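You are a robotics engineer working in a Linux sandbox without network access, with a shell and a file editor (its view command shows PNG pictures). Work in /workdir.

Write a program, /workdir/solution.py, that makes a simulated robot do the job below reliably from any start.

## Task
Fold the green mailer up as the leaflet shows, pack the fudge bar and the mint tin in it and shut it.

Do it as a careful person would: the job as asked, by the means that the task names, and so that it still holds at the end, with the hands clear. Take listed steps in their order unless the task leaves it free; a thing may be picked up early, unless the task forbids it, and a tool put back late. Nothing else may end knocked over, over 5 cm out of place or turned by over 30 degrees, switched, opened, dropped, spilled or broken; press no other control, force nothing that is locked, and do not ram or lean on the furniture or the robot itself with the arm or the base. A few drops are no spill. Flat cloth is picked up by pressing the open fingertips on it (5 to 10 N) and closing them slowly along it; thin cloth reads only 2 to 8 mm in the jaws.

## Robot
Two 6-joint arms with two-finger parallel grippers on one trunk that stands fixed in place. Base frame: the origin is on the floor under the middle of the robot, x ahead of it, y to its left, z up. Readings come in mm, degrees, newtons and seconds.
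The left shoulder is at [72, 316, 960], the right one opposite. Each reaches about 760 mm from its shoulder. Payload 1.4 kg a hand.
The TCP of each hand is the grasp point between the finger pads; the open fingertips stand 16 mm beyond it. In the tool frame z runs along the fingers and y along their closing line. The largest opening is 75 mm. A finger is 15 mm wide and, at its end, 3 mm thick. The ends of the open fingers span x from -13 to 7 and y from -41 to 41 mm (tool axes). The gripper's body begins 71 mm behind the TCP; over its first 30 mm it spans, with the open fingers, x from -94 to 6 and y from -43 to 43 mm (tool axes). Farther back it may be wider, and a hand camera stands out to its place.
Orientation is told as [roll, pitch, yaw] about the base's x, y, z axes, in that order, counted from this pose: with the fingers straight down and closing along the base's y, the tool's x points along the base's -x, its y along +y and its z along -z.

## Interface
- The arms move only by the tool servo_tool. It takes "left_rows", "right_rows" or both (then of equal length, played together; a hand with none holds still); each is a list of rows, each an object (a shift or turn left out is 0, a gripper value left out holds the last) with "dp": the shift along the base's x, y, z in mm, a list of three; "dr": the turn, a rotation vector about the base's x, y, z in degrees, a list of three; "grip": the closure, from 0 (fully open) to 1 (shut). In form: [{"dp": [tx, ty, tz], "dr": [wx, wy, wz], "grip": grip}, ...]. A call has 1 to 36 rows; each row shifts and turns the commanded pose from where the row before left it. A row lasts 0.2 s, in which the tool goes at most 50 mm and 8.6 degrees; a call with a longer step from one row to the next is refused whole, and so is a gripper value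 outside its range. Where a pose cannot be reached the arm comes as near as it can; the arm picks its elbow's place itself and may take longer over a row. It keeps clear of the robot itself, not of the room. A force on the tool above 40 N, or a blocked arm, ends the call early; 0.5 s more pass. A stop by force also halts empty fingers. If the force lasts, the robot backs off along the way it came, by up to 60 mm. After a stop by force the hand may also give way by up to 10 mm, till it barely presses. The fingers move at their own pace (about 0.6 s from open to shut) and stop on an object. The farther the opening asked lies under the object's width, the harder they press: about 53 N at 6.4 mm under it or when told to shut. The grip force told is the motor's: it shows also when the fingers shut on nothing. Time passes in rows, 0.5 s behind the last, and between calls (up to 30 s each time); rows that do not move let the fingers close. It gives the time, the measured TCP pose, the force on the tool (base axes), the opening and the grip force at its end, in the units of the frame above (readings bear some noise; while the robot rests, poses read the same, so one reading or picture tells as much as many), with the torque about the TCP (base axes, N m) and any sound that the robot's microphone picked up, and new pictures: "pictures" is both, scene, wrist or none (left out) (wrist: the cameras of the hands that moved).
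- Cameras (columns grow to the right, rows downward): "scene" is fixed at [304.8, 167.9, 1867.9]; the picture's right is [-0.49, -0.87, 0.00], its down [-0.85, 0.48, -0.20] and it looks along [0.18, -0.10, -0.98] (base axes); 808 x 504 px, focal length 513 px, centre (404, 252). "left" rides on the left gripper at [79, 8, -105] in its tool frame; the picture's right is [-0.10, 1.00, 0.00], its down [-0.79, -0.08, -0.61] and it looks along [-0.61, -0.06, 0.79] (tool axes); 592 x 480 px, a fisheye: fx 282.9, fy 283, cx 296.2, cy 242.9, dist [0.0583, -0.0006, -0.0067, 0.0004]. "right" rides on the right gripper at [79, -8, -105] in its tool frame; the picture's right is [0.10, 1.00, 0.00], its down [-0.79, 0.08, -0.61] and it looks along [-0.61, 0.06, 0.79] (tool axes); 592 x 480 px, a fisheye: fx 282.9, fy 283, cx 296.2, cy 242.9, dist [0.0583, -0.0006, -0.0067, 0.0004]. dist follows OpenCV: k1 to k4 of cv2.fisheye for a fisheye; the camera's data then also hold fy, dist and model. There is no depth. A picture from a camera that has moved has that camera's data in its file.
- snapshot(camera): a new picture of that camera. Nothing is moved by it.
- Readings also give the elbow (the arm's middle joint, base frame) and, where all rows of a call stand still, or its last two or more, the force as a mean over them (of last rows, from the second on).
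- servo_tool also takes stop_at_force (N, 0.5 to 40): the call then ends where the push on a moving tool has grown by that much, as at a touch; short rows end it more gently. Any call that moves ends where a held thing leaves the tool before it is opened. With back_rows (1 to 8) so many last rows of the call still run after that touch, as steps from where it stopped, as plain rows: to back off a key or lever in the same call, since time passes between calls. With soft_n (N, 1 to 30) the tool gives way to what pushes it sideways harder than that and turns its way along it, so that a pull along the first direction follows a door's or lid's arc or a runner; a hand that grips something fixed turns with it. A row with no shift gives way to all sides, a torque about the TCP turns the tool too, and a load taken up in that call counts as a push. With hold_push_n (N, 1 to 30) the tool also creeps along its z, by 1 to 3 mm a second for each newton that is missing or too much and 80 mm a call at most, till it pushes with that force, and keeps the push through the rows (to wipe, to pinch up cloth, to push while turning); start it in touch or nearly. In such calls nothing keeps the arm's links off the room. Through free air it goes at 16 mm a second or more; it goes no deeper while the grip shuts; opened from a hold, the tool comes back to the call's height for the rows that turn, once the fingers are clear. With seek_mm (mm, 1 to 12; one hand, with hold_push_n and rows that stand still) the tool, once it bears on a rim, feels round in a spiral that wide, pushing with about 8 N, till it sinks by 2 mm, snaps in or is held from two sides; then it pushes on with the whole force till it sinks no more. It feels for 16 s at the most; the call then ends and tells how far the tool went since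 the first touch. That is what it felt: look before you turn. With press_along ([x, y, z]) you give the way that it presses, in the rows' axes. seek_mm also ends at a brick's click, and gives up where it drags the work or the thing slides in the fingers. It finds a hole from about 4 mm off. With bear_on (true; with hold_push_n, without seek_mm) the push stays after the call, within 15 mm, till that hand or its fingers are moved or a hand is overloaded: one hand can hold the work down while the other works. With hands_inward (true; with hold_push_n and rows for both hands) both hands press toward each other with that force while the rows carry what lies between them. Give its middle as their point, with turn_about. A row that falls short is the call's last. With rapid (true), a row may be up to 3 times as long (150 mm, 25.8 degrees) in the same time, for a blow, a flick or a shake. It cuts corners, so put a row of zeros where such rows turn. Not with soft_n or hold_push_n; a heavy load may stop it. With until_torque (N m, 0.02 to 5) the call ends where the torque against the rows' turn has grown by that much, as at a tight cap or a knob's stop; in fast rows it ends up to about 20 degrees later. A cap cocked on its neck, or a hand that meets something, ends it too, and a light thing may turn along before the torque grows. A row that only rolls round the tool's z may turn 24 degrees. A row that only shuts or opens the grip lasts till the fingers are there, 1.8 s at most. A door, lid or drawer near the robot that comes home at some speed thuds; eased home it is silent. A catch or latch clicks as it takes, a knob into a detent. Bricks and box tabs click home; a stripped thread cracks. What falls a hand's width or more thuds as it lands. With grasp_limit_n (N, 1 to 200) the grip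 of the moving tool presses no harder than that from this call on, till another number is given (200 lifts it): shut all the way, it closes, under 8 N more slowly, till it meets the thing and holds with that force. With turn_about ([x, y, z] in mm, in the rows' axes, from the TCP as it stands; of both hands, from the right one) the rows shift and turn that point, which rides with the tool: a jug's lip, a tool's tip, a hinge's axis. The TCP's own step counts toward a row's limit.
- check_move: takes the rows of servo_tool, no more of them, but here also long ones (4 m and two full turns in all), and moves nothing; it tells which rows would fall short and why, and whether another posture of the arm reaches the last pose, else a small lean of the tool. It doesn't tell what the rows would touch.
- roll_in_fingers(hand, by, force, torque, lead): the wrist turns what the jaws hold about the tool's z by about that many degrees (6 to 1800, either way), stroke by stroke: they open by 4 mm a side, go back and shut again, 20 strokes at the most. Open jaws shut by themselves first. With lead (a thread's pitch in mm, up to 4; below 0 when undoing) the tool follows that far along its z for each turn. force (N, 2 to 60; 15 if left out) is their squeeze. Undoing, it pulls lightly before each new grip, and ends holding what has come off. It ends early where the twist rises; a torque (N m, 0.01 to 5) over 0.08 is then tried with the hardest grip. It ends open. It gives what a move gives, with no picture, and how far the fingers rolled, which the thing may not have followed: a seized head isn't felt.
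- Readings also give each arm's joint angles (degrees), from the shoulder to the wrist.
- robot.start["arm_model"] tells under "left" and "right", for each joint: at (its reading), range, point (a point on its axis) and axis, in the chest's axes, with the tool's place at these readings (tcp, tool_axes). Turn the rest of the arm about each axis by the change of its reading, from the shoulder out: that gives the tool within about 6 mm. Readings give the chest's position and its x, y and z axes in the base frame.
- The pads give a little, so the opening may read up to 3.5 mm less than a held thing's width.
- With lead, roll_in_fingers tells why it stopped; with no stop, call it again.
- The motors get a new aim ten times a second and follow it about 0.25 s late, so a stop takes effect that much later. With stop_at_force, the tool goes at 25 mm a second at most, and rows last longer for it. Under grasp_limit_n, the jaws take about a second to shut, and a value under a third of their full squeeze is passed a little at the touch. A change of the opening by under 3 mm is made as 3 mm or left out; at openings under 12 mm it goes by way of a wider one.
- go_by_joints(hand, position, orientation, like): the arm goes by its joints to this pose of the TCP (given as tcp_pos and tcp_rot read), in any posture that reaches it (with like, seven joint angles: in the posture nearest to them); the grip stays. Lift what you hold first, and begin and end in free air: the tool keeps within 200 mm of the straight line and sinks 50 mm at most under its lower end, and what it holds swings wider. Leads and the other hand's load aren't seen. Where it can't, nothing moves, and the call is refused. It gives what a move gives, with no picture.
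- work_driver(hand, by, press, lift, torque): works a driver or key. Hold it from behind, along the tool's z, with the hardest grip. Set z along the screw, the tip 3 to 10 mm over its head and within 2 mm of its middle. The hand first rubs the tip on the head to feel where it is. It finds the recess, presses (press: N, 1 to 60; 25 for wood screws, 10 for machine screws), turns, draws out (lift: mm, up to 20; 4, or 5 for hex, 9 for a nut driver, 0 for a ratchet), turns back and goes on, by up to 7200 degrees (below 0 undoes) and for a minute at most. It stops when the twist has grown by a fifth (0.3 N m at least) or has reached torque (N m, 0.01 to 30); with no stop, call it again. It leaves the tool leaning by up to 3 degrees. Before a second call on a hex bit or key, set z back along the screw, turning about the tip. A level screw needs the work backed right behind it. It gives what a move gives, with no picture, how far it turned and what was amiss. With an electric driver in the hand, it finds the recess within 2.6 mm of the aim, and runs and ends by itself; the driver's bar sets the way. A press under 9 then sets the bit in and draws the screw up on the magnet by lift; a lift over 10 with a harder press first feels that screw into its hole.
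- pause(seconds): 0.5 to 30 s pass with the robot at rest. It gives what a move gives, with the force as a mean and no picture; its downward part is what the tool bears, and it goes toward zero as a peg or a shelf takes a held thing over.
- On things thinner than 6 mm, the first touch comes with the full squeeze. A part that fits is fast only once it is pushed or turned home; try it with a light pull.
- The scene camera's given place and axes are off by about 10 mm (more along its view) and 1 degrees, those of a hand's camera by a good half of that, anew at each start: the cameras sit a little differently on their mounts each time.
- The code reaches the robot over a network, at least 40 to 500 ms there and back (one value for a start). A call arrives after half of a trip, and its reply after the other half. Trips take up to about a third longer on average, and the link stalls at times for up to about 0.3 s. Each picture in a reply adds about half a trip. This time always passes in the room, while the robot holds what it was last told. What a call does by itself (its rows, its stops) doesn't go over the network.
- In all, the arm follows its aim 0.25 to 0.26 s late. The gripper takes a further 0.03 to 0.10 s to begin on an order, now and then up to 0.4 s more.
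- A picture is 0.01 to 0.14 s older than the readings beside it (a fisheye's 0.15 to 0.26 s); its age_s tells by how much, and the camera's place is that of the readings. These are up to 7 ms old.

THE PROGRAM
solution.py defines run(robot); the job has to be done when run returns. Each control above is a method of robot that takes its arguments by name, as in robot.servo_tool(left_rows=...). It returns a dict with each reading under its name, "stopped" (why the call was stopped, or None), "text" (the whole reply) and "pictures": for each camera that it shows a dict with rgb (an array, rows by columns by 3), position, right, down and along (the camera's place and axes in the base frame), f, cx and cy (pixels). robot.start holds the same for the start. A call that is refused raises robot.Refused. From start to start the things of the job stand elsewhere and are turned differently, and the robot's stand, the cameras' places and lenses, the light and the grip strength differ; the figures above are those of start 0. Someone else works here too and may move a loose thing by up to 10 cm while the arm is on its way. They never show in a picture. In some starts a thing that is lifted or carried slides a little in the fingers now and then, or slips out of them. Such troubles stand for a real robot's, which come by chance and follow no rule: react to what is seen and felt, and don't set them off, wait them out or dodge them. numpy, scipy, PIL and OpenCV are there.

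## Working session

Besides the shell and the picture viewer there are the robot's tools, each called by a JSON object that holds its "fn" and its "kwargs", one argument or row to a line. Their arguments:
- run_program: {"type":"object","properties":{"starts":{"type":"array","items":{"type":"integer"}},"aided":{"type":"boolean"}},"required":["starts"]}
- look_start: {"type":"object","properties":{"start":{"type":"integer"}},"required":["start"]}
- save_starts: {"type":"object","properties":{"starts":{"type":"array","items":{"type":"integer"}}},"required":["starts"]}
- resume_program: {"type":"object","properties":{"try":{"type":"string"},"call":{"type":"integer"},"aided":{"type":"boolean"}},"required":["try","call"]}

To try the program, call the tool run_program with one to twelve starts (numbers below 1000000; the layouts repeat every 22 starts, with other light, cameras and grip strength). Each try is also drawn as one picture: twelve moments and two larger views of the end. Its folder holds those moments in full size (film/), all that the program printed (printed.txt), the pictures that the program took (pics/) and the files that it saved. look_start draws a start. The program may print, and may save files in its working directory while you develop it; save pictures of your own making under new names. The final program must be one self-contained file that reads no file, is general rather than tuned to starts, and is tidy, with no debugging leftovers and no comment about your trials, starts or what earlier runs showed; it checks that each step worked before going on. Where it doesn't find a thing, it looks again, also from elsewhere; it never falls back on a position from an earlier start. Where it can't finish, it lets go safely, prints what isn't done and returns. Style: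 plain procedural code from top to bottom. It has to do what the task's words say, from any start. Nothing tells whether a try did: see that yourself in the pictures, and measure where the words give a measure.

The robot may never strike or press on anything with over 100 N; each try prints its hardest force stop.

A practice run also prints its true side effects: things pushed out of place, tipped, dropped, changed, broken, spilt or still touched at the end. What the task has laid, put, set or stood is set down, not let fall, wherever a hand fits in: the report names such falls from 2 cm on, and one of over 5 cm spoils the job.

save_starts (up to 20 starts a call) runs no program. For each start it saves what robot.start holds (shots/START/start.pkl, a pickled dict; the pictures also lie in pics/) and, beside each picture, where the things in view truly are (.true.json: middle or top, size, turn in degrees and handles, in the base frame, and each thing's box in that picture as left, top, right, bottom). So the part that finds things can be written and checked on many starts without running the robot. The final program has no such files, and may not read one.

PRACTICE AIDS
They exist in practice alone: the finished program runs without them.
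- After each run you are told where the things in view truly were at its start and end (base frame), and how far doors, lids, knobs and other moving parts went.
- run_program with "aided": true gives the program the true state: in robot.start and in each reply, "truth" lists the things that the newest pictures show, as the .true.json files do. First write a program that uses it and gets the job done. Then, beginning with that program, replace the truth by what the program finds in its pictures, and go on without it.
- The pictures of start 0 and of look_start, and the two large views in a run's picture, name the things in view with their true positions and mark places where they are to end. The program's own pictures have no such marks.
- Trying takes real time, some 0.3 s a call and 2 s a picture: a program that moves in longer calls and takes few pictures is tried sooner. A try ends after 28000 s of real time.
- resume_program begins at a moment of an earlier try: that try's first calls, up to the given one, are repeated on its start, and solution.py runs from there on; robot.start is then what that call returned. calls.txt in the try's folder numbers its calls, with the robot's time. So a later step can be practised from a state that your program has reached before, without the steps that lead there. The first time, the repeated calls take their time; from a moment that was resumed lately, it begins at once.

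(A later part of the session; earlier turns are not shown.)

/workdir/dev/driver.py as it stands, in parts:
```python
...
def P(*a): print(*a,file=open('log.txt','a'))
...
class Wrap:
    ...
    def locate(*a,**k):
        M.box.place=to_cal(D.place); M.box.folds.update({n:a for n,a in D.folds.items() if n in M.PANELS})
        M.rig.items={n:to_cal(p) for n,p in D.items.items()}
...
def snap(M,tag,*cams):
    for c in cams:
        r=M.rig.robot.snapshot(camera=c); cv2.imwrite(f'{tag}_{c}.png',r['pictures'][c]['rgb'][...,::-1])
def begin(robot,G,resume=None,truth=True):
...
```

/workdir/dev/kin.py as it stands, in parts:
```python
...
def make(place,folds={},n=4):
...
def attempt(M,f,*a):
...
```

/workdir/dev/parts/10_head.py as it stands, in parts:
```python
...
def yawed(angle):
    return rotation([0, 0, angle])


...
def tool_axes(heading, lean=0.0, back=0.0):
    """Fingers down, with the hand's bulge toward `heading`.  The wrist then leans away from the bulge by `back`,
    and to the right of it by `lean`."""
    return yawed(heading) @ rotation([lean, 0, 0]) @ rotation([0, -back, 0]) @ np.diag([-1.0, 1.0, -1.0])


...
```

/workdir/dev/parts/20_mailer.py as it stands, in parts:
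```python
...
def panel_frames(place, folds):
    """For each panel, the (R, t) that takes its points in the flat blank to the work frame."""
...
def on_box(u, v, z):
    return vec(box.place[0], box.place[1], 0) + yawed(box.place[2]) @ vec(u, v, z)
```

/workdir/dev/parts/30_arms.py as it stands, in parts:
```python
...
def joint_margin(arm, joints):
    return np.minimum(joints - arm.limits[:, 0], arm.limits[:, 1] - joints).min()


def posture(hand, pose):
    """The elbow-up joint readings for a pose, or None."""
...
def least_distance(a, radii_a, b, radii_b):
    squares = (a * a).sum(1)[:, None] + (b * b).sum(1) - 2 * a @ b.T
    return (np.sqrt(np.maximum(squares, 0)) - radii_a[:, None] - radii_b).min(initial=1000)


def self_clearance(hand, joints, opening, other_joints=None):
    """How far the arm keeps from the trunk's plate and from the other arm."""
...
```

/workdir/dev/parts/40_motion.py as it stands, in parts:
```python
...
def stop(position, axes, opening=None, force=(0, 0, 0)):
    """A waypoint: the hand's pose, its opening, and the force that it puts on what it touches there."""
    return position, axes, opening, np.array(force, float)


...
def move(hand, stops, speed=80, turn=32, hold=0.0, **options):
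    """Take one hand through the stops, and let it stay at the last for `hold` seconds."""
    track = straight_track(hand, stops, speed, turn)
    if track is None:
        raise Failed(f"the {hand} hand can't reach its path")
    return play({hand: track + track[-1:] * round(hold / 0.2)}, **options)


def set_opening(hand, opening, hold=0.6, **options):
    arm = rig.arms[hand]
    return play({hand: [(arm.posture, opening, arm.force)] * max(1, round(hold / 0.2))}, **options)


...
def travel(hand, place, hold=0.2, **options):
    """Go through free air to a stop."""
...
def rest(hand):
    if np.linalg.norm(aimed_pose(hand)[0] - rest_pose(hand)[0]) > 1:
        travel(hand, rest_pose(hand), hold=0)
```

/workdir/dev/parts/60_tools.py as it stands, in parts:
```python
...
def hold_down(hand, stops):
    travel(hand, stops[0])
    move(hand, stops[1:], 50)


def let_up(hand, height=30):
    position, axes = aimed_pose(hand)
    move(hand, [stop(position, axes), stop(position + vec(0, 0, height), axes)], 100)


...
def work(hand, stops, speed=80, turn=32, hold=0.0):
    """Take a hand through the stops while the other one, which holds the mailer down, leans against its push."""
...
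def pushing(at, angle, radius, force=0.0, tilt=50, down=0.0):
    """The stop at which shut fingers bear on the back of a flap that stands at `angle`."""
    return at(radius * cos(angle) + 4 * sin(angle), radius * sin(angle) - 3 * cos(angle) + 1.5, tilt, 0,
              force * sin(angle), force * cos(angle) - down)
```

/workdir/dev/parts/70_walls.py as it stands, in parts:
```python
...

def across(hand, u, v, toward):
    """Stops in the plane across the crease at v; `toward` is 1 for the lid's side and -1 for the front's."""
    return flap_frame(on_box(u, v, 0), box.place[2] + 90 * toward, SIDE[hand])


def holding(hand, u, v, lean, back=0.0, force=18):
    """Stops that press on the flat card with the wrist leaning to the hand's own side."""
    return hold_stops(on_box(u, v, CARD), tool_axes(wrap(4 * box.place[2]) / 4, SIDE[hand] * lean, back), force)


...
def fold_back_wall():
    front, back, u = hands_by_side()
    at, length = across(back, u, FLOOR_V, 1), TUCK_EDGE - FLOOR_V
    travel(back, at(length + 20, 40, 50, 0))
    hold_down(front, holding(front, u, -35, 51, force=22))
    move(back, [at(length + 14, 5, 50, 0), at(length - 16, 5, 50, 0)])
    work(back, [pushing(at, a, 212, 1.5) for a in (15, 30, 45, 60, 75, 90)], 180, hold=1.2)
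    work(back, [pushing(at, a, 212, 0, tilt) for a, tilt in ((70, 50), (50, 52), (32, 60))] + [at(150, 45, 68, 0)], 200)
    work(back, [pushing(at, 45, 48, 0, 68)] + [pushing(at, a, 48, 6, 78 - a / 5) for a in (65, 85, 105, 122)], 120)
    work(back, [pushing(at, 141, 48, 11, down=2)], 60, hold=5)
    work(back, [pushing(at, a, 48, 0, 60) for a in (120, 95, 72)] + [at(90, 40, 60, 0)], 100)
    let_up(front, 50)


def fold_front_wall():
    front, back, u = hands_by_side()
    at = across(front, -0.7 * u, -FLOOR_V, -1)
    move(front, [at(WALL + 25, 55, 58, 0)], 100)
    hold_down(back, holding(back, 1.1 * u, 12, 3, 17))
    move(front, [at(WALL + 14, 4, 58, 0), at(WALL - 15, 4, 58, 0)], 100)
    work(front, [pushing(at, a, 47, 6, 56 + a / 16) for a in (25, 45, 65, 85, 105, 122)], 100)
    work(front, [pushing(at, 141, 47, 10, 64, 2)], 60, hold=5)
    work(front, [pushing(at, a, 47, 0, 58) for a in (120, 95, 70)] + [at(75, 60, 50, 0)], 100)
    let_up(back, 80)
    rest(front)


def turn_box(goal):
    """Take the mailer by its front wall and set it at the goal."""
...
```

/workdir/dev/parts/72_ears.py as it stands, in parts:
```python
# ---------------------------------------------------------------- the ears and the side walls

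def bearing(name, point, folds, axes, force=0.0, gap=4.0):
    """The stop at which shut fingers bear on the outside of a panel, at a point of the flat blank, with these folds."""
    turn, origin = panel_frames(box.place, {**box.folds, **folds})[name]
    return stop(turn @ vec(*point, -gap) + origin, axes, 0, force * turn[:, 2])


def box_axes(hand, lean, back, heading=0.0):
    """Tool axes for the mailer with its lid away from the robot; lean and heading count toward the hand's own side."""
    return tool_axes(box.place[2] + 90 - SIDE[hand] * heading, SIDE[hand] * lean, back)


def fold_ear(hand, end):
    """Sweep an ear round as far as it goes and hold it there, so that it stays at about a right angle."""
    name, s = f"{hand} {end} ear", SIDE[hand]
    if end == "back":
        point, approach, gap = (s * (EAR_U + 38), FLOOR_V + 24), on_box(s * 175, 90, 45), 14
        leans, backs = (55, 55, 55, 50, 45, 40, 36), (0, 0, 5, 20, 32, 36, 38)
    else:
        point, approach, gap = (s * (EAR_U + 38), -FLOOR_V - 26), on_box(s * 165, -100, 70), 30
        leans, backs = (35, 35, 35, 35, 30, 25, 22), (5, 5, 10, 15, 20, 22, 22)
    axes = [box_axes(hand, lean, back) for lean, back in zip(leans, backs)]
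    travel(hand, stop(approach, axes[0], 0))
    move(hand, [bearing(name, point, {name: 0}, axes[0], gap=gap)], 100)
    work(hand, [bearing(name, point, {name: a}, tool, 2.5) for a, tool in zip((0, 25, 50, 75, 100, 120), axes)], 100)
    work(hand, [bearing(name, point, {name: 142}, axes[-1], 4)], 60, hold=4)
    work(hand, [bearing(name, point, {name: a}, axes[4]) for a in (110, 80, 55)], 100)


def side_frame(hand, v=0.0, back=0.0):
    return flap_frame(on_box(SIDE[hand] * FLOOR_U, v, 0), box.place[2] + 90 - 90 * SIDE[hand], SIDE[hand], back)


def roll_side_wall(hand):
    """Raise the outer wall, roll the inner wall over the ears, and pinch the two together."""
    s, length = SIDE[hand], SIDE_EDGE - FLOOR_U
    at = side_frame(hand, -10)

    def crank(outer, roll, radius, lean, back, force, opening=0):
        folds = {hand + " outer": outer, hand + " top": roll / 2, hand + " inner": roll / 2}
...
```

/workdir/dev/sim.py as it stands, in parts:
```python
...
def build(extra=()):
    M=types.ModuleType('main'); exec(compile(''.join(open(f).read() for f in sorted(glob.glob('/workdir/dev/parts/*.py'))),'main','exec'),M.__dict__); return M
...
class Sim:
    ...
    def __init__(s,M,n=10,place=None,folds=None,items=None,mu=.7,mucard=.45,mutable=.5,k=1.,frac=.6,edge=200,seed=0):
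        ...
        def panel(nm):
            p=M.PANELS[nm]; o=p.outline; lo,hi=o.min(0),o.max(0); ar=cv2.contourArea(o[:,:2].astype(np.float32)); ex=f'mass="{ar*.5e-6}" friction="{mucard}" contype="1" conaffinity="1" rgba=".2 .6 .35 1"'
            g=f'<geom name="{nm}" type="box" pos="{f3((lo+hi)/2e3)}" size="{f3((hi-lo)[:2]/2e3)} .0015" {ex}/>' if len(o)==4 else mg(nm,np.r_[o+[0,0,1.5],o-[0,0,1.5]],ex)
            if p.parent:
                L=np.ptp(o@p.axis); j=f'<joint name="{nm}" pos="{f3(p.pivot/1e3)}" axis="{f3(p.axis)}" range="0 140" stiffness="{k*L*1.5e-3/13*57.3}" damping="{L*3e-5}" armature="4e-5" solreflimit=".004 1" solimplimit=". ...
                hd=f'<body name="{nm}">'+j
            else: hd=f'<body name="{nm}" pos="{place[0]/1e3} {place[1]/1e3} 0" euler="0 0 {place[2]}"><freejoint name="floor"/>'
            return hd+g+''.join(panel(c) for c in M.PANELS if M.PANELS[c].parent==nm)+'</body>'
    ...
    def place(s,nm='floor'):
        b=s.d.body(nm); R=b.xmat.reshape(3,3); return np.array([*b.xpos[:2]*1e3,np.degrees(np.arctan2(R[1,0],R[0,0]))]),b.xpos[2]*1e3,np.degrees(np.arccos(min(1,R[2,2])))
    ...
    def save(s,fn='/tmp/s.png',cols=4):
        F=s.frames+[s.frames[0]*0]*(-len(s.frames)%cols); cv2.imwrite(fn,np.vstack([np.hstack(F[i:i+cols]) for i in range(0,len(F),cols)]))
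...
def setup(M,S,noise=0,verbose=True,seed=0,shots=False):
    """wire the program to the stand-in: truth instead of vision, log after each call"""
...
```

```bash
cd /workdir
python3 - <<'E'
import re
p='dev/parts/70_walls.py'; s=open(p).read()
old=s[s.index('    work(back, [pushing(at, 141, 48, 11, down=2)]'):s.index('def fold_front_wall')]
new='''    work(back, [pushing(at, 139, 50, 10, 50, 10)], 60)
    aside = stop(hold[1][0] + vec(0, 0, 8) - 175 * hold[1][1][:, 2], hold[1][1])
    move(front, [hold[1], aside], 150)
    move(back, [pushing(at, 150, 50, 13, 45, 20)], 60, hold=5)
    move(back, [pushing(at, 139, 50, 10, 50, 10)], 60)
    move(front, [stop(hold[1][0] + vec(0, 0, 10), hold[1][1]), hold[2]], 120)
    work(back, [pushing(at, a, 48, 0, 60) for a in (120, 100, 80)] + [at(70, 60, 50, 0)], 100)
    work(back, [at(70, 265, 10, 0), at(-65, 265, 5, 0), at(-65, 205, 5, 0), at(0, 212, 5, 0)], 200)
    work(back, [at(62, 202, 5, 0)], 80, hold=0.4)
    work(back, [at(10, 205, 5, 0)], 100)
    let_up(front, 50)


'''
s=s.replace(old,new).replace('''    hold_down(front, holding(front, u, -35, 51, force=22))
''','''    hold = holding(front, u, -35, 51, force=22)
    hold_down(front, hold)
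''')
open(p,'w').write(s)
open('dev/parts/72_ears.py','w').write('''# ---------------------------------------------------------------- the ears and the side walls

def bearing(name, point, folds, axes, force=0.0, gap=4.0):
    """The stop at which shut fingers bear on the outside of a panel, at a point of the flat blank, with these folds."""
    turn, origin = panel_frames(box.place, {**box.folds, **folds})[name]
    return stop(turn @ vec(*point, -gap) + origin, axes, 0, force * turn[:, 2])


def box_axes(hand, lean, back, heading=0.0):
    """Tool axes for the mailer with its lid away from the robot; lean and heading count toward the hand's own side."""
    return tool_axes(box.place[2] + 90 - SIDE[hand] * heading, SIDE[hand] * lean, back)


def on_front_wall(hand, angle=90.0, height=0.0, down=0.0, above=0.0):
    """The stop at which a hand, leaning to its own side, has the middle of the front wall between its fingers."""
    axes = box_axes(hand, angle - 90, 48, -90)
    along = yawed(box.place[2]) @ vec(0, -cos(angle), sin(angle))
    return stop(on_box(SIDE[hand] * 5, -FLOOR_V, 1.5 + height) + (28 + above) * along, axes, None, (0, 0, -down))


def grip_front_wall(hand):
    """Take the front wall, stand it upright, and hold the mailer down by it."""
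    angle = box.folds["front"]
    travel(hand, stop(*on_front_wall(hand, angle, above=60)[:2], 40))
    move(hand, [on_front_wall(hand, angle)], hold=0.2)
    set_opening(hand, 0, 1.2, grasp_limit_n=25)
    move(hand, [on_front_wall(hand, angle, down=6), on_front_wall(hand, down=12)], 60)
    box.folds["front"] = 90


def release_front_wall(hand):
    move(hand, [on_front_wall(hand)])
    set_opening(hand, 36)
    move(hand, [on_front_wall(hand, above=65)], 120)


def fold_ear(hand, end):
    """Sweep an ear round as far as it goes and hold it there, so that it stays at about a right angle."""
    name, s = f"{hand} {end} ear", SIDE[hand]
    if end == "back":
        point, approach = (s * (EAR_U + 38), FLOOR_V + 22), [on_box(s * 160, 118, 45), on_box(s * 122, 112, 22)]
        leans, backs = (55, 55, 55, 50, 45, 40, 36), (0, 0, 5, 20, 32, 36, 38)
    else:
        point, approach = (s * (EAR_U + 38), -FLOOR_V - 26), [on_box(s * 165, -100, 70), on_box(s * 128, -92, 26)]
        leans, backs = (35, 35, 35, 35, 30, 25, 22), (5, 5, 10, 15, 20, 22, 22)
    axes = [box_axes(hand, lean, back) for lean, back in zip(leans, backs)]
    travel(hand, stop(approach[0], axes[0], 0))
    move(hand, [stop(approach[1], axes[0])], 100)
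    work(hand, [bearing(name, point, {name: a}, tool, 2.5) for a, tool in zip((0, 25, 50, 75, 100, 120), axes)], 100)
    work(hand, [bearing(name, point, {name: 152 if end == "back" else 140}, axes[-1], 4)], 60, hold=4)
    work(hand, [bearing(name, point, {name: a}, axes[4]) for a in (110, 80, 55)], 100)
    box.folds[name] = 92


def stand_back_wall(hand):
    """Push the back wall from behind till its ear stands on the floor."""
    s, axes = SIDE[hand], box_axes(hand, 55, 0)
    move(hand, [stop(on_box(s * 122, 50, 35), axes), stop(on_box(s * 115, 95, 42), axes), stop(on_box(s * 72, 95, 42), axes)], 120)
    work(hand, [bearing("back", (s * 72, FLOOR_V + 42), {"back": 93}, axes, 4, 6)], 60, hold=0.6)
    work(hand, [stop(on_box(s * 72, 85, 42), axes), stop(on_box(s * 150, 85, 50), axes)], 100)
    box.folds["back"] = 91


def roll_side_wall(hand):
    """Raise the outer wall, roll the inner wall over the ears, and pinch the two together."""
    s, holder = SIDE[hand], OTHER[hand]

    def crank(outer, roll, radius, lean, back, force, opening=0):
        folds = {hand + " outer": outer, hand + " top": roll / 2, hand + " inner": roll / 2}
        position, axes, _, push = bearing(hand + " inner", (s * (163 + radius), -10), folds, box_axes(hand, lean, back), force, 3)
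        return stop(position - s * axes[:, 1] * opening / 2, axes, opening, push)

    def astride(inner, outer, height, down=0.0):
        return stop(on_box(s * (inner + outer) / 2, -10, height), box_axes(hand, 0, 18), outer - inner, (0, 0, -down))

    low = box_axes(hand, 50, 0)
    travel(hand, stop(on_box(s * (SIDE_EDGE + 20), -25, 35), low, 0))
    move(holder, [on_front_wall(holder, 90), on_front_wall(holder, 90, 20)], 60)
    move(hand, [stop(on_box(s * (SIDE_EDGE + 14), -25, 5), low), stop(on_box(s * (SIDE_EDGE - 18), -25, 5), low)])
    move(holder, [on_front_wall(holder), on_front_wall(holder, down=12)], 60)
    work(hand, [crank(a, 0, 44, 50, back, 2) for a, back in ((15, 0), (35, 0), (55, 5), (75, 10), (92, 15))], 130)
    work(hand, [crank(92, roll, 40, lean, 18, 5, opening) for roll, lean, opening in ((25, 35, 0), (45, 18, 0), (65, 5, 18), (80, 0, 50))], 80)
    work(hand, [astride(51, 103, 62, 6), astride(53, 103, 40, 8), astride(56, 102, 16, 6)], 60, hold=0.4)
    work(hand, [astride(70, 99, 15, 2), astride(81, 97, 15)], 20)
    heard = set_opening(hand, 0, 1.2, grasp_limit_n=30)
    set_opening(hand, 36)
    move(hand, [astride(72, 108, 90)], 120)
    return heard


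''')
s=open('dev/sim.py').read().replace('range="0 140"','range="-120 175"'); open('dev/sim.py','w').write(s)
E
cat > /tmp/k.py <<'E'
import sys; sys.path.insert(0,'/workdir/dev')
from kin import *
for pl in([400,35,180],[365,-35,0],[430,35,180]):
    M=make(pl,{'front':22,'back':7}); a=attempt(M,M.fold_back_wall); M.box.folds['back']=80; print(pl,a,'|',attempt(M,M.fold_front_wall))
for pl in([410,0,-90],[370,0,-90],[430,0,-90],[390,10,-86]):
    M=make(pl,{'front':80,'back':80,'left back ear':-44,'right back ear':-44}); print(pl)
    for h in M.HANDS:
        o=M.OTHER[h]
        for f,*a in((M.rest,h),(M.grip_front_wall,o),(M.fold_ear,h,'front'),(M.fold_ear,h,'back'),(M.stand_back_wall,h),(M.roll_side_wall,h),(M.release_front_wall,o)): print('  ',f.__name__,a,attempt(M,f,*a))
        M.box.folds.update({h+' outer':90,h+' top':90,h+' inner':90})
E
python3 /tmp/k.py
```

```text
[400, 35, 180] FAIL[1021, 856] | j20l4/g11
[365, -35, 0] FAIL[1021, 856] | j20r4/g15
[430, 35, 180] FAIL[1021, 856] | j20l4/g7
[410, 0, -90]
   rest ['left'] 
   grip_front_wall ['right'] j26r4/g99
   fold_ear ['left', 'front'] j28l4/g34
   fold_ear ['left', 'back'] j15l4/g67
   stand_back_wall ['left'] j33l5/g99
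   roll_side_wall ['left'] j35l5/g29
   release_front_wall ['right'] j49r3/g19
   rest ['right'] j20r4/g44
   grip_front_wall ['left'] j48l3/g99
   fold_ear ['right', 'front'] j28r4/g34
   fold_ear ['right', 'back'] j27r4/g65
   stand_back_wall ['right'] j33r5/g99
   roll_side_wall ['right'] j35r5/g29
   release_front_wall ['left'] j49l3/g19
[370, 0, -90]
   rest ['left'] 
   grip_front_wall ['right'] j26r4/g67
   fold_ear ['left', 'front'] j29l4/g4
   fold_ear ['left', 'back'] j29l3/g29
   stand_back_wall ['left'] j33l5/g79
   roll_side_wall ['left'] j35l5/g30
   release_front_wall ['right'] j39r3/g19
   rest ['right'] j20r4/g58
   grip_front_wall ['left'] j39l3/g79
   fold_ear ['right', 'front'] j29r4/g4
   fold_ear ['right', 'back'] j28r3/g29
   stand_back_wall ['right'] j33r5/g79
   roll_side_wall ['right'] j35r5/g30
   release_front_wall ['left'] j39l3/g19
[430, 0, -90]
   rest ['left'] 
   grip_front_wall ['right'] j26r4/g99
   fold_ear ['left', 'front'] j27l4/g34
   fold_ear ['left', 'back'] j11l4/g67
   stand_back_wall ['left'] j33l5/g99
   roll_side_wall ['left'] j34l4/g29
   release_front_wall ['right'] j48r5/g19
   rest ['right'] j20r4/g45
   grip_front_wall ['left'] j48l5/g99
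   fold_ear ['right', 'front'] j27r4/g34
   fold_ear ['right', 'back'] j16r4/g65
   stand_back_wall ['right'] j33r5/g99
   roll_side_wall ['right'] j35r4/g29
   release_front_wall ['left'] j48l5/g19
[390, 10, -86]
   rest ['left'] 
   grip_front_wall ['right'] j26r4/g88
   fold_ear ['left', 'front'] j28l4/g9
   fold_ear ['left', 'back'] j30l3/g52
   stand_back_wall ['left'] j33l5/g96
   roll_side_wall ['left'] j35l5/g29
   release_front_wall ['right'] j47r3/g19
   rest ['right'] j20r4/g43
   grip_front_wall ['left'] j40l3/g93
   fold_ear ['right', 'front'] j28r4/g35
   fold_ear ['right', 'back'] j23r4/g60
   stand_back_wall ['right'] j33r5/g93
   roll_side_wall ['right'] j35r5/g30
   release_front_wall ['left'] j41l3/g19
```

```bash
cd /workdir; python3 - <<'E'
p='dev/parts/70_walls.py'; s=open(p).read()
s=s.replace('''def across(hand, u, v, toward):''','''def across(hand, u, v, toward, back=0.0):''').replace('box.place[2] + 90 * toward, SIDE[hand])','box.place[2] + 90 * toward, SIDE[hand], back)')
s=s.replace('''    work(back, [at(70, 265, 10, 0), at(-65, 265, 5, 0), at(-65, 205, 5, 0), at(0, 212, 5, 0)], 200)
''','''    at = across(back, u, FLOOR_V, 1, 45)
    work(back, [at(70, 255, 10, 0), at(-65, 255, 5, 0), at(-65, 205, 5, 0), at(0, 212, 5, 0)], 200, 40)
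''')
open(p,'w').write(s)
E
cat > /tmp/k.py <<'E'
import sys; sys.path.insert(0,'/workdir/dev')
from kin import *
for pl in([400,35,180],[365,-35,0],[430,35,180]):
    M=make(pl,{'front':22,'back':7}); a=attempt(M,M.fold_back_wall); M.box.folds['back']=80; print(pl,a,'|',attempt(M,M.fold_front_wall))
E
python3 /tmp/k.py
cat > /tmp/t.py <<'E'
import sys; sys.path.insert(0,'/workdir/dev')
from sim import *
M=build(); S=Sim(M,4,[400,0,-90],{'front':80,'back':90,'left back ear':0}); setup(M,S,shots=True); S.views=[(-125,28,680,-30,0,70)]
for h in M.HANDS: M.rest(h)
S.frames=[]
h,o='left','right'
M.grip_front_wall(o); M.fold_ear(h,'front'); M.fold_ear(h,'back'); M.stand_back_wall(h); S.frames=S.frames[3::3]; M.roll_side_wall(h)
S.save()
E
time python3 /tmp/t.py | cut -c1-200
```

```text
[400, 35, 180] j20r5/g68 | j20l4/g11
[365, -35, 0] j20l5/g37 | j20r4/g15
[430, 35, 180] j20r5/g73 | j20l4/g7
2 <module>:4 l e1,1,-0 w75 box400,0,-90 |  
3 <module>:4 r e-1,0,-1 w75 box400,0,-90 |  
7 grip_front_wall:1082 r e-1,1,2 w40 box400,0,-90 |  
8 grip_front_wall:1083 r e-1,-1,0 w40 box400,0,-90 |  
10 grip_front_wall:1084 r e-1,-0,0 w3 box400,0,-90 | rf-1_0>F:2 rf-1_1>F:3 rf-1_2>F:2 rf-1_3>F:1 rf+1_0>F:2 rf+1_1>F:2 rf+1_2>F:2 rf+1_3>F:1  
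12 grip_front_wall:1085 r e-1,-1,0 w3 box400,0,-90 F=90 | rf-1_0>F:6 rf-1_1>F:4 rf-1_2>F:4 rf-1_3>F:1 rf+1_0>F:4 rf+1_1>F:3 rf+1_2>F:3 rf+1_3>F:4  
14 fold_ear:1105 l e-1,1,0 w-2 box400,0,-90 | rf-1_0>F:2 rf-1_1>F:3 rf-1_2>F:2 rf-1_3>F:1 rf+1_0>F:2 rf+1_1>F:2 rf+1_2>F:2 rf+1_3>F:2  
15 fold_ear:1106 l e-0,-0,1 w-2 box400,0,-90 | rf-1_0>F:2 rf-1_1>F:2 rf-1_2>F:2 rf-1_3>F:1 rf+1_0>F:1 rf+1_1>F:2 rf+1_2>F:2 rf+1_3>F:2  
17 fold_ear:1107 l e-6,1,-2 w-2 r e-0,-0,-0 w3 box400,-1,-90 lfe=112 | rf-1_0>F:5 rf-1_1>F:4 rf-1_2>F:3 rf-1_3>F:2 rf+1_0>F:3 rf+1_1>F:3 rf+1_2>F:4 rf+1_3>F:4 lf+1_1>lfe:0 lf-1_1>lfe:5 lf-1_0>lfe:5 lf
22 fold_ear:1108 l e-7,1,-1 w-2 r e0,-1,-1 w3 box400,-1,-90 lfe=150 | rf-1_0>F:5 rf-1_1>F:4 rf-1_2>F:3 rf-1_3>F:3 rf+1_0>F:4 rf+1_1>F:4 rf+1_2>F:4 rf+1_3>F:4 lf-1_0>lfe:4 lf-1_2>lfe:10  
23 fold_ear:1109 l e0,-0,-2 w-2 r e0,-1,-1 w3 box400,-1,-90 lfe=88 | rf-1_0>F:3 rf-1_1>F:2 rf-1_2>F:1 rf-1_3>F:1 rf+1_0>F:2 rf+1_1>F:3 rf+1_2>F:2 rf+1_3>F:1 lf-1_2>lfe:5 lf-1_1>lfe:4 lf-1_0>lfe:1  
26 fold_ear:1105 l e-2,-1,-1 w-2 box400,-1,-90 | rf-1_0>F:2 rf-1_1>F:2 rf-1_2>F:1 rf-1_3>F:1 rf+1_0>F:2 rf+1_1>F:3 rf+1_2>F:2 rf+1_3>F:1  
27 fold_ear:1106 l e0,-1,-2 w-2 box400,-1,-90 | rf-1_0>F:2 rf-1_1>F:2 rf-1_2>F:1 rf-1_3>F:1 rf+1_0>F:2 rf+1_1>F:3 rf+1_2>F:2 rf+1_3>F:1  
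30 fold_ear:1107 l e-21,13,-3 w-2 r e5,2,-2 w3 box402,-7,-92 B=93^98 lbe=74^82 | rf-1_0>F:7 rf-1_1>F:7 rf-1_2>F:4 rf-1_3>F:2 rf+1_0>F:2 rf+1_1>F:4 rf+1_2>F:5 rf+1_3>F:6 lf-1_0>lbe:7 lf+1_0>lbe:1 lplat
35 fold_ear:1108 l e-15,12,1 w-2 r e8,4,-3 w3 box404,-11,-93 B=83 lbe=110 | rf-1_0>F:8 rf-1_1>F:10 rf-1_2>F:6 rf-1_3>F:2 rf+1_0>F:5 rf+1_1>F:6 rf+1_2>F:7 rf+1_3>F:9 lplate>lw:6 lf-1_0>lbe:6 lf-1_1>lbe
37 fold_ear:1109 l e-0,-1,0 w-2 r e8,4,-3 w3 box403,-10,-92 B=90 lbe=65 | rf-1_0>F:7 rf-1_1>F:7 rf-1_2>F:5 rf-1_3>F:3 rf+1_0>F:3 rf+1_1>F:4 rf+1_2>F:5 rf+1_3>F:6 lf-1_0>lbe:5 lplate>lw:1  
39 stand_back_wall:1116 l e2,-1,1 w-2 box404,-10,-92 | rf-1_0>F:5 rf-1_1>F:5 rf-1_2>F:3 rf-1_3>F:1 rf+1_0>F:3 rf+1_1>F:3 rf+1_2>F:4 rf+1_3>F:5  
41 stand_back_wall:1117 l e-2,3,-0 w-2 r e7,2,-3 w3 box402,-9,-91/z3,t3 F=93 B=93 | rf-1_0>F:5 rf-1_1>F:4 rf-1_2>F:3 rf-1_3>F:2 rf+1_0>F:3 rf+1_1>F:4 rf+1_2>F:4 rf+1_3>F:5 lf+1_0>B:5  
43 stand_back_wall:1118 l e-2,0,1 w-2 r e7,2,-4 w3 box402,-9,-91 F=90 B=90 | rf-1_0>F:2 rf-1_1>F:3 rf-1_2>F:2 rf-1_3>F:1 rf+1_0>F:2 rf+1_1>F:2 rf+1_2>F:2 rf+1_3>F:2 lf+1_0>B:5  
45 roll_side_wall:1135 l e-1,-1,-1 w-2 box402,-9,-91 | rf-1_0>F:2 rf-1_1>F:3 rf-1_2>F:2 rf+1_0>F:2 rf+1_1>F:2 rf+1_2>F:2 rf+1_3>F:2  
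46 roll_side_wall:1136 r e4,1,-3 w3 box400,-4,-91/z11,t10 F=80 | rf-1_0>F:2 rf-1_1>F:3 rf-1_2>F:2 rf-1_3>F:1 rf+1_0>F:2 rf+1_1>F:2 rf+1_2>F:2 rf+1_3>F:2  
48 roll_side_wall:1137 l e-2,-0,-2 w-2 box399,-5,-91/z11,t10 | rf-1_0>F:2 rf-1_1>F:3 rf-1_2>F:2 rf-1_3>F:1 rf+1_0>F:2 rf+1_1>F:2 rf+1_2>F:2 rf+1_3>F:2 lplate>fb:9 lf-1_1>li:1  
50 roll_side_wall:1138 r e4,1,-4 w3 box401,-5,-91 F=90 lo=5 lt=3 li=3 | rf-1_0>F:2 rf-1_1>F:3 rf-1_2>F:2 rf-1_3>F:1 rf+1_0>F:2 rf+1_1>F:2 rf+1_2>F:2 rf+1_3>F:2 lf-1_1>li:1 rf-1_4>F:1 rf+1_4>F:1  
52 roll_side_wall:1139 l e-1,2,1 w-2 r e4,1,-4 w3 box401,-5,-91 B=83 lbe=88 lo=80 lt=10 li=9 | rf-1_0>F:2 rf-1_1>F:2 rf-1_2>F:2 rf-1_3>F:1 rf-1_4>F:1 rf+1_0>F:1 rf+1_1>F:2 rf+1_2>F:2 rf+1_3>F:2 rf+1_4
55 roll_side_wall:1140 l e3,-0,2 w50 r e4,1,-4 w3 box401,-6,-91 B=85 lbe=90 lo=90 lt=44 li=34 | rf-1_0>F:2 rf-1_1>F:2 rf-1_2>F:1 rf-1_3>F:1 rf-1_4>F:1 rf+1_0>F:1 rf+1_1>F:1 rf+1_2>F:1 rf+1_3>F:1 rf+1_
57 roll_side_wall:1141 l e7,-1,1 w46 r e4,1,-4 w3 box401,-5,-91 lo=88 lt=82 li=66 | rf-1_0>F:2 rf-1_1>F:2 rf-1_2>F:1 rf-1_3>F:1 rf-1_4>F:1 rf+1_0>F:1 rf+1_1>F:1 rf+1_2>F:1 rf+1_3>F:1 rf+1_4>F:1 lf-1_0
59 roll_side_wall:1142 l e7,-2,-1 w17 r e4,1,-4 w3 box401,-5,-90 lt=88 li=84 | rf-1_0>F:2 rf-1_1>F:2 rf-1_2>F:1 rf-1_3>F:1 rf-1_4>F:1 rf+1_0>F:1 rf+1_1>F:2 rf+1_2>F:2 rf+1_3>F:1 rf+1_4>F:1 lf-1_0>li:6
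61 roll_side_wall:1143 l e4,-2,-2 w10 box401,-5,-90 lt=90 li=90 | rf-1_0>F:2 rf-1_1>F:2 rf-1_2>F:1 rf-1_3>F:1 rf-1_4>F:1 rf+1_0>F:1 rf+1_1>F:2 rf+1_2>F:2 rf+1_3>F:1 rf+1_4>F:0 lf+1_1>lo:4 lf+1_2>lo:6 
62 roll_side_wall:1144 l e2,-1,-1 w36 box401,-5,-90 | rf-1_0>F:2 rf-1_1>F:2 rf-1_2>F:1 rf-1_3>F:1 rf-1_4>F:1 rf+1_0>F:1 rf+1_1>F:2 rf+1_2>F:2 rf+1_3>F:1 rf+1_4>F:0 lf+1_1>lo:4 lf+1_2>lo:5 lf+1_3>lo:5 
63 roll_side_wall:1145 l e2,-2,-0 w36 box401,-5,-90 | rf-1_0>F:2 rf-1_1>F:2 rf-1_2>F:1 rf-1_3>F:1 rf-1_4>F:1 rf+1_0>F:1 rf+1_1>F:2 rf+1_2>F:2 rf+1_3>F:1 rf+1_4>F:0  
real	0m12.545s
user	0m12.358s
sys	0m0.081s
```

```bash
cd /workdir; cat > dev/search.py <<'E'
"""search tool orientations along a path: max-min clearance with smooth turning"""
import sys; sys.path.insert(0,'/workdir/dev')
from kin import *
import itertools
def pts(M,folds,skip=()):
    fr=M.panel_frames(M.box.place,{**M.box.folds,**folds}); P=np.vstack([np.vstack([M.PANELS[n].face,M.PANELS[n].rim])@R.T+t for n,(R,t) in fr.items() if n not in skip]); return P[P[:,2]>6]
def search(M,hand,steps,H=range(-90,91,15),L=range(-45,71,10),B=range(-40,66,10),cap=18,w=.04,opening=0,near=26):
    """steps: (tip position, obstacle points[, extra(axes)->score])"""
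    G=list(itertools.product(H,L,B)); A=np.array([M.box_axes(hand,l,b,h) for h,l,b in G]); arm=M.rig.arms[hand]
    loc=(arm.centres+np.outer(arm.fingers*opening/2,arm.tool[:,1])-arm.tip)@arm.tool; k=(arm.links==5)&(loc[:,2]<-near); loc,rad=loc[k],arm.radii[k]; layers=[]
    for p,obs,*ex in steps:
        c=[]
        for i,R in enumerate(A):
            b=p+loc@R.T; s=min((b[:,2]-rad).min()+4,M.least_distance(b,rad,obs,0),ex[0](R) if ex else 99)
            if s>-6: c.append((min(s,cap),i))
        c=sorted(c,reverse=True)[:500]; o=[]
        for s,i in c:
            j=M.posture(hand,(p,A[i]))
            if j is not None: o.append((min(s,M.joint_margin(arm,j),M.self_clearance(hand,j,opening)),i))
        layers.append(o)
    cost=np.array([3*(cap-s) for s,i in layers[0]]); bp=[]
    for a,b in zip(layers,layers[1:]):
        Ra,Rb=A[[i for _,i in a]],A[[i for _,i in b]]; d=np.degrees(np.arccos(np.clip((np.einsum('aij,bij->ab',Ra,Rb)-1)/2,-1,1)))
        T=cost[:,None]+w*d**2; bp.append(T.argmin(0)); cost=T.min(0)+[3*(cap-s) for s,i in b]
    i=cost.argmin(); out=[layers[-1][i]]
    for l,b in zip(layers[-2::-1],bp[::-1]): i=b[i]; out.insert(0,l[i])
    return [(G[i],round(s)) for s,i in out]
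E
cat > /tmp/k.py <<'E'
import sys; sys.path.insert(0,'/workdir/dev')
from search import *
M=make([410,0,-90],{'front':90,'back':90,'left front ear':92}); M.grip_front_wall('right'); h='left'; n='left back ear'
for z in (16,28):
  st=[]
  for a in(-50,0,30,60,90,120,152):
    p=M.bearing(n,(-128,56.5+z),{n:a},np.eye(3))[0]; nrm=M.bearing(n,(-128,56.5+z),{n:a},np.eye(3),1)[3]
    st.append((p,pts(M,{},(n,)),lambda R,nrm=nrm:20+60*(R[:,2]@nrm)))
  print(z,search(M,h,st))
E
time python3 /tmp/k.py
```

```text
16 [((0, 25, -10), 8), ((15, 35, -20), 18), ((30, 45, -20), 18), ((30, 55, -10), 18), ((30, 55, -10), 18), ((15, 65, 10), 9), ((30, 65, 0), 6)]
28 [((30, 15, -20), 8), ((30, 35, -20), 17), ((30, 45, -20), 18), ((30, 55, -20), 18), ((15, 65, 0), 18), ((30, 65, -10), 12), ((45, 65, -20), 3)]
real	0m19.633s
user	0m18.046s
sys	0m1.647s
```

```bash
cd /workdir; python3 - <<'E'
p='dev/parts/72_ears.py'; s=open(p).read()
old=s[s.index('    if end == "back":'):s.index('    travel(hand, stop(approach[0]')]
new='''    if end == "back":
        point, approach = (s * (EAR_U + 38), FLOOR_V + 24), [on_box(s * 160, 118, 45), on_box(s * 120, 112, 22)]
        tools = (45, -8, 5), (48, -12, 18), (53, -10, 26), (57, -9, 28), (60, -6, 28), (62, -3, 29), (63, 0, 32)
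    else:
        point, approach = (s * (EAR_U + 38), -FLOOR_V - 26), [on_box(s * 165, -100, 70), on_box(s * 128, -92, 26)]
        tools = (35, 5), (35, 5), (35, 10), (35, 15), (30, 20), (25, 22), (22, 22)
    axes = [box_axes(hand, *tool) for tool in tools]
'''
s=s.replace(old,new); open(p,'w').write(s)
E
cat > /tmp/t.py <<'E'
import sys; sys.path.insert(0,'/workdir/dev')
from sim import *
M=build(); S=Sim(M,4,[400,0,-90],{'front':80,'back':88},{'fudge bar':[300,560,0],'mint tin':[300,-560,0]}); setup(M,S,shots=True); S.views=[(-125,28,680,-30,0,70)]
class T(dict):
    def items(s): return [(k,v) for k,v in dict.items(s) if not(k[1]=='f' and k.endswith('>F'))]
st=S.step
def step(*a):
    S.touch=T(S.touch); st(*a)
S.step=step
for h in M.HANDS: M.rest(h)
S.frames=[]
h,o='left','right'
M.grip_front_wall(o); M.fold_ear(h,'back'); M.fold_ear(h,'front');  M.stand_back_wall(h)
S.save()
E
time python3 /tmp/t.py | cut -c1-200
```

```text
2 <module>:10 l e1,1,-0 w75 box400,-0,-90 |  
3 <module>:10 r e-1,0,-1 w75 box400,0,-90 |  
7 grip_front_wall:1082 r e-1,1,2 w40 box400,-0,-90 |  
8 grip_front_wall:1083 r e-1,-1,0 w40 box400,-0,-90 |  
10 grip_front_wall:1084 r e-1,-0,0 w3 box400,0,-90 |  
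12 grip_front_wall:1085 r e-1,-1,0 w3 box400,0,-90 F=90 |  
14 fold_ear:1105 l e-1,-2,-3 w-2 box400,0,-90 |  
15 fold_ear:1106 l e-0,-1,-2 w-2 box400,0,-90 |  
18 fold_ear:1107 l e-10,12,-1 w-2 r e0,-0,-0 w3 box400,-1,-90 B=85^96 lbe=107 | lf+1_0>lbe:3 lf-1_0>lbe:5  
23 fold_ear:1108 l e-11,13,3 w-2 r e3,2,-1 w3 box402,-5,-92 B=70 lbe=130 | lf-1_0>lbe:8  
24 fold_ear:1109 l e-0,0,1 w-2 r e3,2,-1 w3 box402,-5,-91 B=79^84 lbe=78 | lf-1_0>lbe:5  
26 fold_ear:1105 l e-0,-0,-0 w-2 box402,-4,-91 |  
28 fold_ear:1106 l e-0,-0,1 w-2 box402,-4,-91 |  
30 fold_ear:1107 l e-7,4,-1 w-2 r e3,2,-2 w3 box402,-5,-91 lfe=105 | lf-1_1>lfe:2 lf-1_0>lfe:5  
35 fold_ear:1108 l e-8,4,0 w-2 r e4,1,-2 w3 box401,-5,-90 lfe=140 | lf-1_0>lfe:4 lf-1_1>lfe:9 lf-1_2>lfe:4  
36 fold_ear:1109 l e0,-1,-2 w-2 r e4,1,-2 w3 box401,-5,-90 lfe=82 | lf-1_1>lfe:6 lf-1_0>lfe:2  
39 stand_back_wall:1116 l e2,-1,2 w-2 box401,-5,-90 |  
40 stand_back_wall:1117 l e-0,-0,0 w-2 r e4,1,-3 w3 box401,-5,-90/z3,t3 F=93 B=93 | lplate>lw:1 lf+1_0>B:4  
42 stand_back_wall:1118 l e-2,0,1 w-2 r e4,1,-3 w3 box401,-5,-90 F=90 B=79 | lf+1_0>B:4 lplate>lw:1  
real	0m8.490s
user	0m8.551s
sys	0m0.082s
```

```bash
cd /workdir; python3 - <<'E'
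p='dev/parts/72_ears.py'; s=open(p).read()
s=s.replace('FLOOR_V + 24), [on_box(s * 160','FLOOR_V + 18), [on_box(s * 160').replace('(57, -9, 28), (60, -6, 28), (62, -3, 29), (63, 0, 32)','(55, -9, 28), (57, -6, 28), (58, -3, 29), (58, 0, 32)').replace('{name: 152 if end == "back" else 140}, axes[-1], 4)','{name: 158 if end == "back" else 142}, axes[-1], 3)')
open(p,'w').write(s)
E
cat > solution.py <<'E'
import sys; sys.path.insert(0,'/workdir/dev')
from driver import *
def run(robot):
    M=begin(robot,globals(),'029_start4/under')
    try:
        h,o='left','right'
        at=across(h,25,-FLOOR_V,-1)
        work(h,[pushing(at,a,47,6) for a in(25,50)],100,hold=.6); work(h,[at(80,25,50,0),at(80,70,50,0)],100); let_up(o,50)
        M.locate(); fold_back_wall(); M.locate(); save(M,'back'); fold_front_wall(); M.locate(); turn_box(vec(410,0,-90)); M.locate(); save(M,'B')
        grip_front_wall('right'); fold_ear('left','back'); fold_ear('left','front'); rest('left'); release_front_wall('right'); rest('right'); M.locate(); save(M,'lears')
        grip_front_wall('left'); fold_ear('right','front'); fold_ear('right','back'); stand_back_wall('right'); save(M,'ears')
        roll_side_wall('right'); save(M,'side')
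    except Exception: P(traceback.format_exc()[-600:])
    snap(M,'end','scene','right')
E
```

```text
(no output)
```

{"fn": "resume_program", "kwargs": {
  "try": "029_start4",
  "call": 73,
  "aided": true
}}

```text
start 4: the program ran to its end; ended at 265 s after 31 calls; force stops 0; side effects: favour flap is still touched; picture: runs/037_start4/film.png
truly, at the start (base frame, mm): green mailer middle [424.0, 114.0, 741.0], turned 94.0 degrees; fudge bar middle [496.0, 361.0, 749.0], turned 72.0 degrees; green mailer inside top [420.0, 114.0, 743.0], turned 94.0 degrees; mint tin middle [425.0, -365.0, 749.0], turned 31.0 degrees; chocolate mousse middle [300.0, -650.0, 769.0], turned -90.0 degrees; green mailer right inner wall middle [409.0, 308.0, 741.0], turned to 0.0 degrees (shut 90.0, open 0.0); green mailer right wall top middle [412.0, 274.0, 741.0], turned to 0.0 degrees (shut 90.0, open 0.0); green mailer right back ear middle [329.0, 223.0, 741.0], turned to 0.0 degrees (shut 90.0, open 0.0); green mailer right lid wing middle [241.0, 207.0, 741.0], turned to 0.0 degrees (shut 90.0, open 0.0); pistachio mousse middle [300.0, -725.0, 769.0], turned -90.0 degrees; green mailer right outer wall middle [414.0, 239.0, 741.0], turned to 0.0 degrees (shut 90.0, open 0.0); green mailer right front ear middle [502.0, 235.0, 741.0], turned to -0.0 degrees (shut 90.0, open 0.0); raspberry mousse middle [300.0, -800.0, 769.0], turned -90.0 degrees; red napkin middle [491.0, -750.0, 762.0], its own corners [[414.0, -772.0, 745.0], [484.0, -844.0, 741.0], [566.0, -836.0, 772.0], [409.0, -635.0, 744.0]], 18% lying open; green mailer lid middle [250.0, 102.0, 741.0], turned to -0.0 degrees (shut 90.0, open 0.0)
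truly, at the end (base frame, mm): green mailer middle [414.0, 30.0, 742.0], turned 151.0 degrees; fudge bar middle [496.0, 361.0, 749.0], turned 72.0 degrees; green mailer inside top [412.0, 26.0, 743.0], turned 151.0 degrees; mint tin middle [425.0, -365.0, 749.0], turned 31.0 degrees; green mailer lid middle [400.0, 4.0, 855.0], turned to 21.3 degrees (shut 90.0, open 0.0); green mailer right lid wing middle [308.0, 54.0, 855.0], turned to 0.1 degrees (shut 90.0, open 0.0); green mailer back wall middle [388.0, -18.0, 774.0], turned to 93.2 degrees (shut 90.0, open 0.0); green mailer right back ear middle [284.0, 30.0, 773.0], turned to -17.0 degrees (shut 90.0, open 0.0); green mailer tuck flap middle [408.0, 19.0, 932.0], turned to -35.5 degrees (shut 90.0, open 0.0); green mailer right outer wall middle [304.0, 90.0, 742.0], turned to 0.1 degrees (shut 90.0, open 0.0); green mailer right wall top middle [274.0, 106.0, 742.0], turned to -0.2 degrees (shut 90.0, open 0.0); green mailer left lid wing middle [492.0, -47.0, 855.0], turned to 0.1 degrees (shut 90.0, open 0.0); green mailer left back ear middle [484.0, -79.0, 773.0], turned to -17.0 degrees (shut 90.0, open 0.0); green mailer right inner wall middle [244.0, 123.0, 742.0], turned to -0.1 degrees (shut 90.0, open 0.0); green mailer front wall middle [456.0, 106.0, 748.0], turned to 13.1 degrees (shut 90.0, open 0.0); green mailer right front ear middle [355.0, 160.0, 748.0], turned to 0.2 degrees (shut 90.0, open 0.0)
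truly, parts that move: green mailer right inner wall turns from 90 (shut) to 0 (open) degrees: 0 at the start, -0.2 to 0 on the way, -0.1 at the end; green mailer right wall top turns from 90 (shut) to 0 (open) degrees: 0 at the start, -0.3 to 0 on the way, -0.2 at the end; green mailer right back ear turns from 90 (shut) to 0 (open) degrees: 0 at the start, -36.1 to 0 on the way, -17 at the end; green mailer right lid wing turns from 90 (shut) to 0 (open) degrees: 0 at the start, 0 to 0.1 on the way, 0.1 at the end; green mailer right outer wall turns from 90 (shut) to 0 (open) degrees: 0 at the start, -2 to 1.1 on the way, 0.1 at the end; green mailer right front ear turns from 90 (shut) to 0 (open) degrees: -0 at the start, -0 to 0.2 on the way, 0.2 at the end; green mailer lid turns from 90 (shut) to 0 (open) degrees: -0 at the start, -0 to 39.6 on the way, 21.3 at the end; green mailer front wall turns from 90 (shut) to 0 (open) degrees: 13.7 at the start, -0 to 47.3 on the way, 13.1 at the end
```

```bash
cd /workdir; cut -c1-170 $(ls -d runs/* | tail -1)/log.txt
```

```text
74 run:8 l @22,-89,36 e-3,1,0 F-1,-3,-2 w0 r @26,19,1 e1,3,-4 F2,4,17 w0 box401,59,174 F=47 
75 run:8 l @27,-134,67 e2,3,-3 F-3,-1,-1 w0 r @26,19,1 e1,3,-4 F-1,2,17 w0 F=22 
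76 run:8 r @26,18,54 e1,2,-1 F0,-0,-2 w0 box401,58,174/z6,t5 
77 fold_back_wall:1007 r @25,309,40 e0,2,-0 F-4,1,-2 w0 
78 fold_back_wall:1009 l @23,-35,31 e-2,-0,1 F-0,-1,0 w0 
79 fold_back_wall:1009 l @25,-36,3 e0,-1,-2 F-4,-3,20 w0 box401,58,174 
80 fold_back_wall:1010 r @25,275,4 e0,4,-1 F1,3,0 w0 box401,59,174 
81 fold_back_wall:1011 r @29,63,216 e4,2,3 F1,1,0 w0 l @26,-36,3 e1,-1,-2 F-1,-1,16 w0 L=11 B=81 T=4 
82 fold_back_wall:1012 r @23,209,48 e-2,3,3 F-1,1,3 w0 l @26,-36,3 e1,-1,-2 F-1,1,17 w0 L=1 B=36 T=1 
83 fold_back_wall:1013 r @32,40,36 e7,5,-8 F2,4,1 w0 l @26,-35,3 e1,-0,-2 F-2,-1,17 w0 B=117 
84 fold_back_wall:1014 r @32,29,24 e7,7,-12 F1,6,13 w0 l @26,-35,4 e1,-0,-2 F-1,-1,16 w0 rbe=-10 B=140 lbe=-10 
85 fold_back_wall:1016 l @26,-169,122 e1,2,-1 F-4,-1,-1 w0 rbe=-13 B=142 lbe=-13 
86 fold_back_wall:1017 r @33,19,14 e8,4,-15 F0,7,22 w0 box403,69,171 rbe=-33 B=150 lbe=-33 
87 fold_back_wall:1018 r @32,18,17 e7,-3,-19 F-2,-1,8 w0 
88 fold_back_wall:1019 l @-15,-76,2 e-40,-41,-3 F-6,-18,23 w0 box406,39,161 rbe=-36 L=34 T=-73 F=-0 lbe=-36 
89 fold_back_wall:1020 r @27,125,60 e2,-1,0 F-2,-1,-1 w0 l @-7,-59,3 e-32,-24,-3 F-3,-8,20 w0 box402,20,164/z1,t0 rbe=-29 L=37 B=147 T=-68 lbe=-29 
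90 fold_back_wall:1022 r @26,55,215 e1,-2,3 F-1,-4,1 w0 l @-7,-58,2 e-32,-23,-3 F-3,-7,20 w0 box402,19,164/z1,t0 rbe=-26 L=39 
91 fold_back_wall:1023 r @26,117,203 e1,-1,1 F-0,-2,-0 w0 l @-7,-58,2 e-32,-23,-3 F-3,-7,19 w0 B=145 
92 fold_back_wall:1024 r @26,67,206 e1,1,1 F2,4,-1 w0 l @-6,-58,2 e-31,-23,-3 F-3,-7,17 w0 
93 fold_back_wall:1025 l @25,-34,53 e0,1,-2 F-3,-1,-4 w0 box371,2,170/z25,t11 rbe=-23 ro=-2 L=36 B=143 T=-38 F=8 lo=3 
== back call 93 t=236
94 fold_front_wall:1031 l @-16,-145,52 e1,-0,-3 F5,3,1 w0 box397,47,166/z31,t10 T=-36 
95 fold_front_wall:1032 r @30,14,33 e3,2,3 F1,0,0 w0 box398,47,166/z31,t10 rbe=-21 
96 fold_front_wall:1032 r @35,17,-0 e8,5,-5 F3,3,17 w0 box398,47,167/z31,t10 
97 fold_front_wall:1033 l @-35,-131,7 e-18,-26,3 F-3,-12,4 w0 box409,33,161/z9,t9 rbe=-17 ro=1 L=21 B=105 lbe=-17 lo=1 
98 fold_front_wall:1034 l @-13,-28,40 e4,7,-3 F-0,0,2 w0 r @36,16,-0 e8,4,-5 F0,1,16 w0 box414,28,152/z1,t0 F=13 
99 fold_front_wall:1035 l @-5,-21,9 e13,2,-25 F0,-1,1 w0 r @36,15,0 e8,3,-5 F0,1,15 w0 
100 fold_front_wall:1036 l @-15,-131,57 e2,1,-3 F6,1,1 w0 r @35,17,-0 e7,5,-5 F-0,2,17 w0 box414,28,152 
101 fold_front_wall:1037 r @30,15,81 e3,3,-4 F1,3,-2 w0 box414,30,151/z1,t0 B=93 
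102 fold_front_wall:1038 l @134,-303,191 e-2,1,1 F-2,-1,-1 w0 
Traceback (most recent call last):
  File "solution.py", line 9, in run
    M.locate(); fold_back_wall(); M.locate(); save(M,'back'); fold_front_wall(); M.locate(); turn_box(vec(410,0,-90)); M.locate(); save(M,'B')
                                                                                             ~~~~~~~~^^^^^^^^^^^^^^^^
  File "main", line 1050, in turn_box
  File "main", line 366, in move
main.Failed: the right hand can't reach its path
```

```bash
cd /workdir
python3 - <<'E'
p='dev/parts/70_walls.py'; s=open(p).read()
old=s[s.index('    work(back, [pushing(at, 45, 48, 0, 68)]'):s.index('    at = across(back, u, FLOOR_V, 1, 45)')]
new='''    work(back, [pushing(at, 45, 52, 0, 68)] + [pushing(at, a, 54, 6, 78 - a / 5) for a in (65, 85, 105, 122)], 120)
    work(back, [pushing(at, 139, 55, 9, 50, 9)], 60)
    aside = stop(hold[1][0] + vec(0, 0, 8) - 175 * hold[1][1][:, 2], hold[1][1])
    move(front, [hold[1], aside], 150)
    move(back, [pushing(at, 150, 55, 10, 45, 19)], 60, hold=7)
    move(back, [pushing(at, 139, 52, 2, 50, 3), pushing(at, 122, 52)], 80)
    move(front, [stop(hold[1][0] + vec(0, 0, 10), hold[1][1]), hold[2]], 120)
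    work(back, [pushing(at, a, 48, 0, 60) for a in (100, 80)] + [at(70, 60, 50, 0)], 100)
'''
s=s.replace(old,new); open(p,'w').write(s)
E
```

```text
(no output)
```

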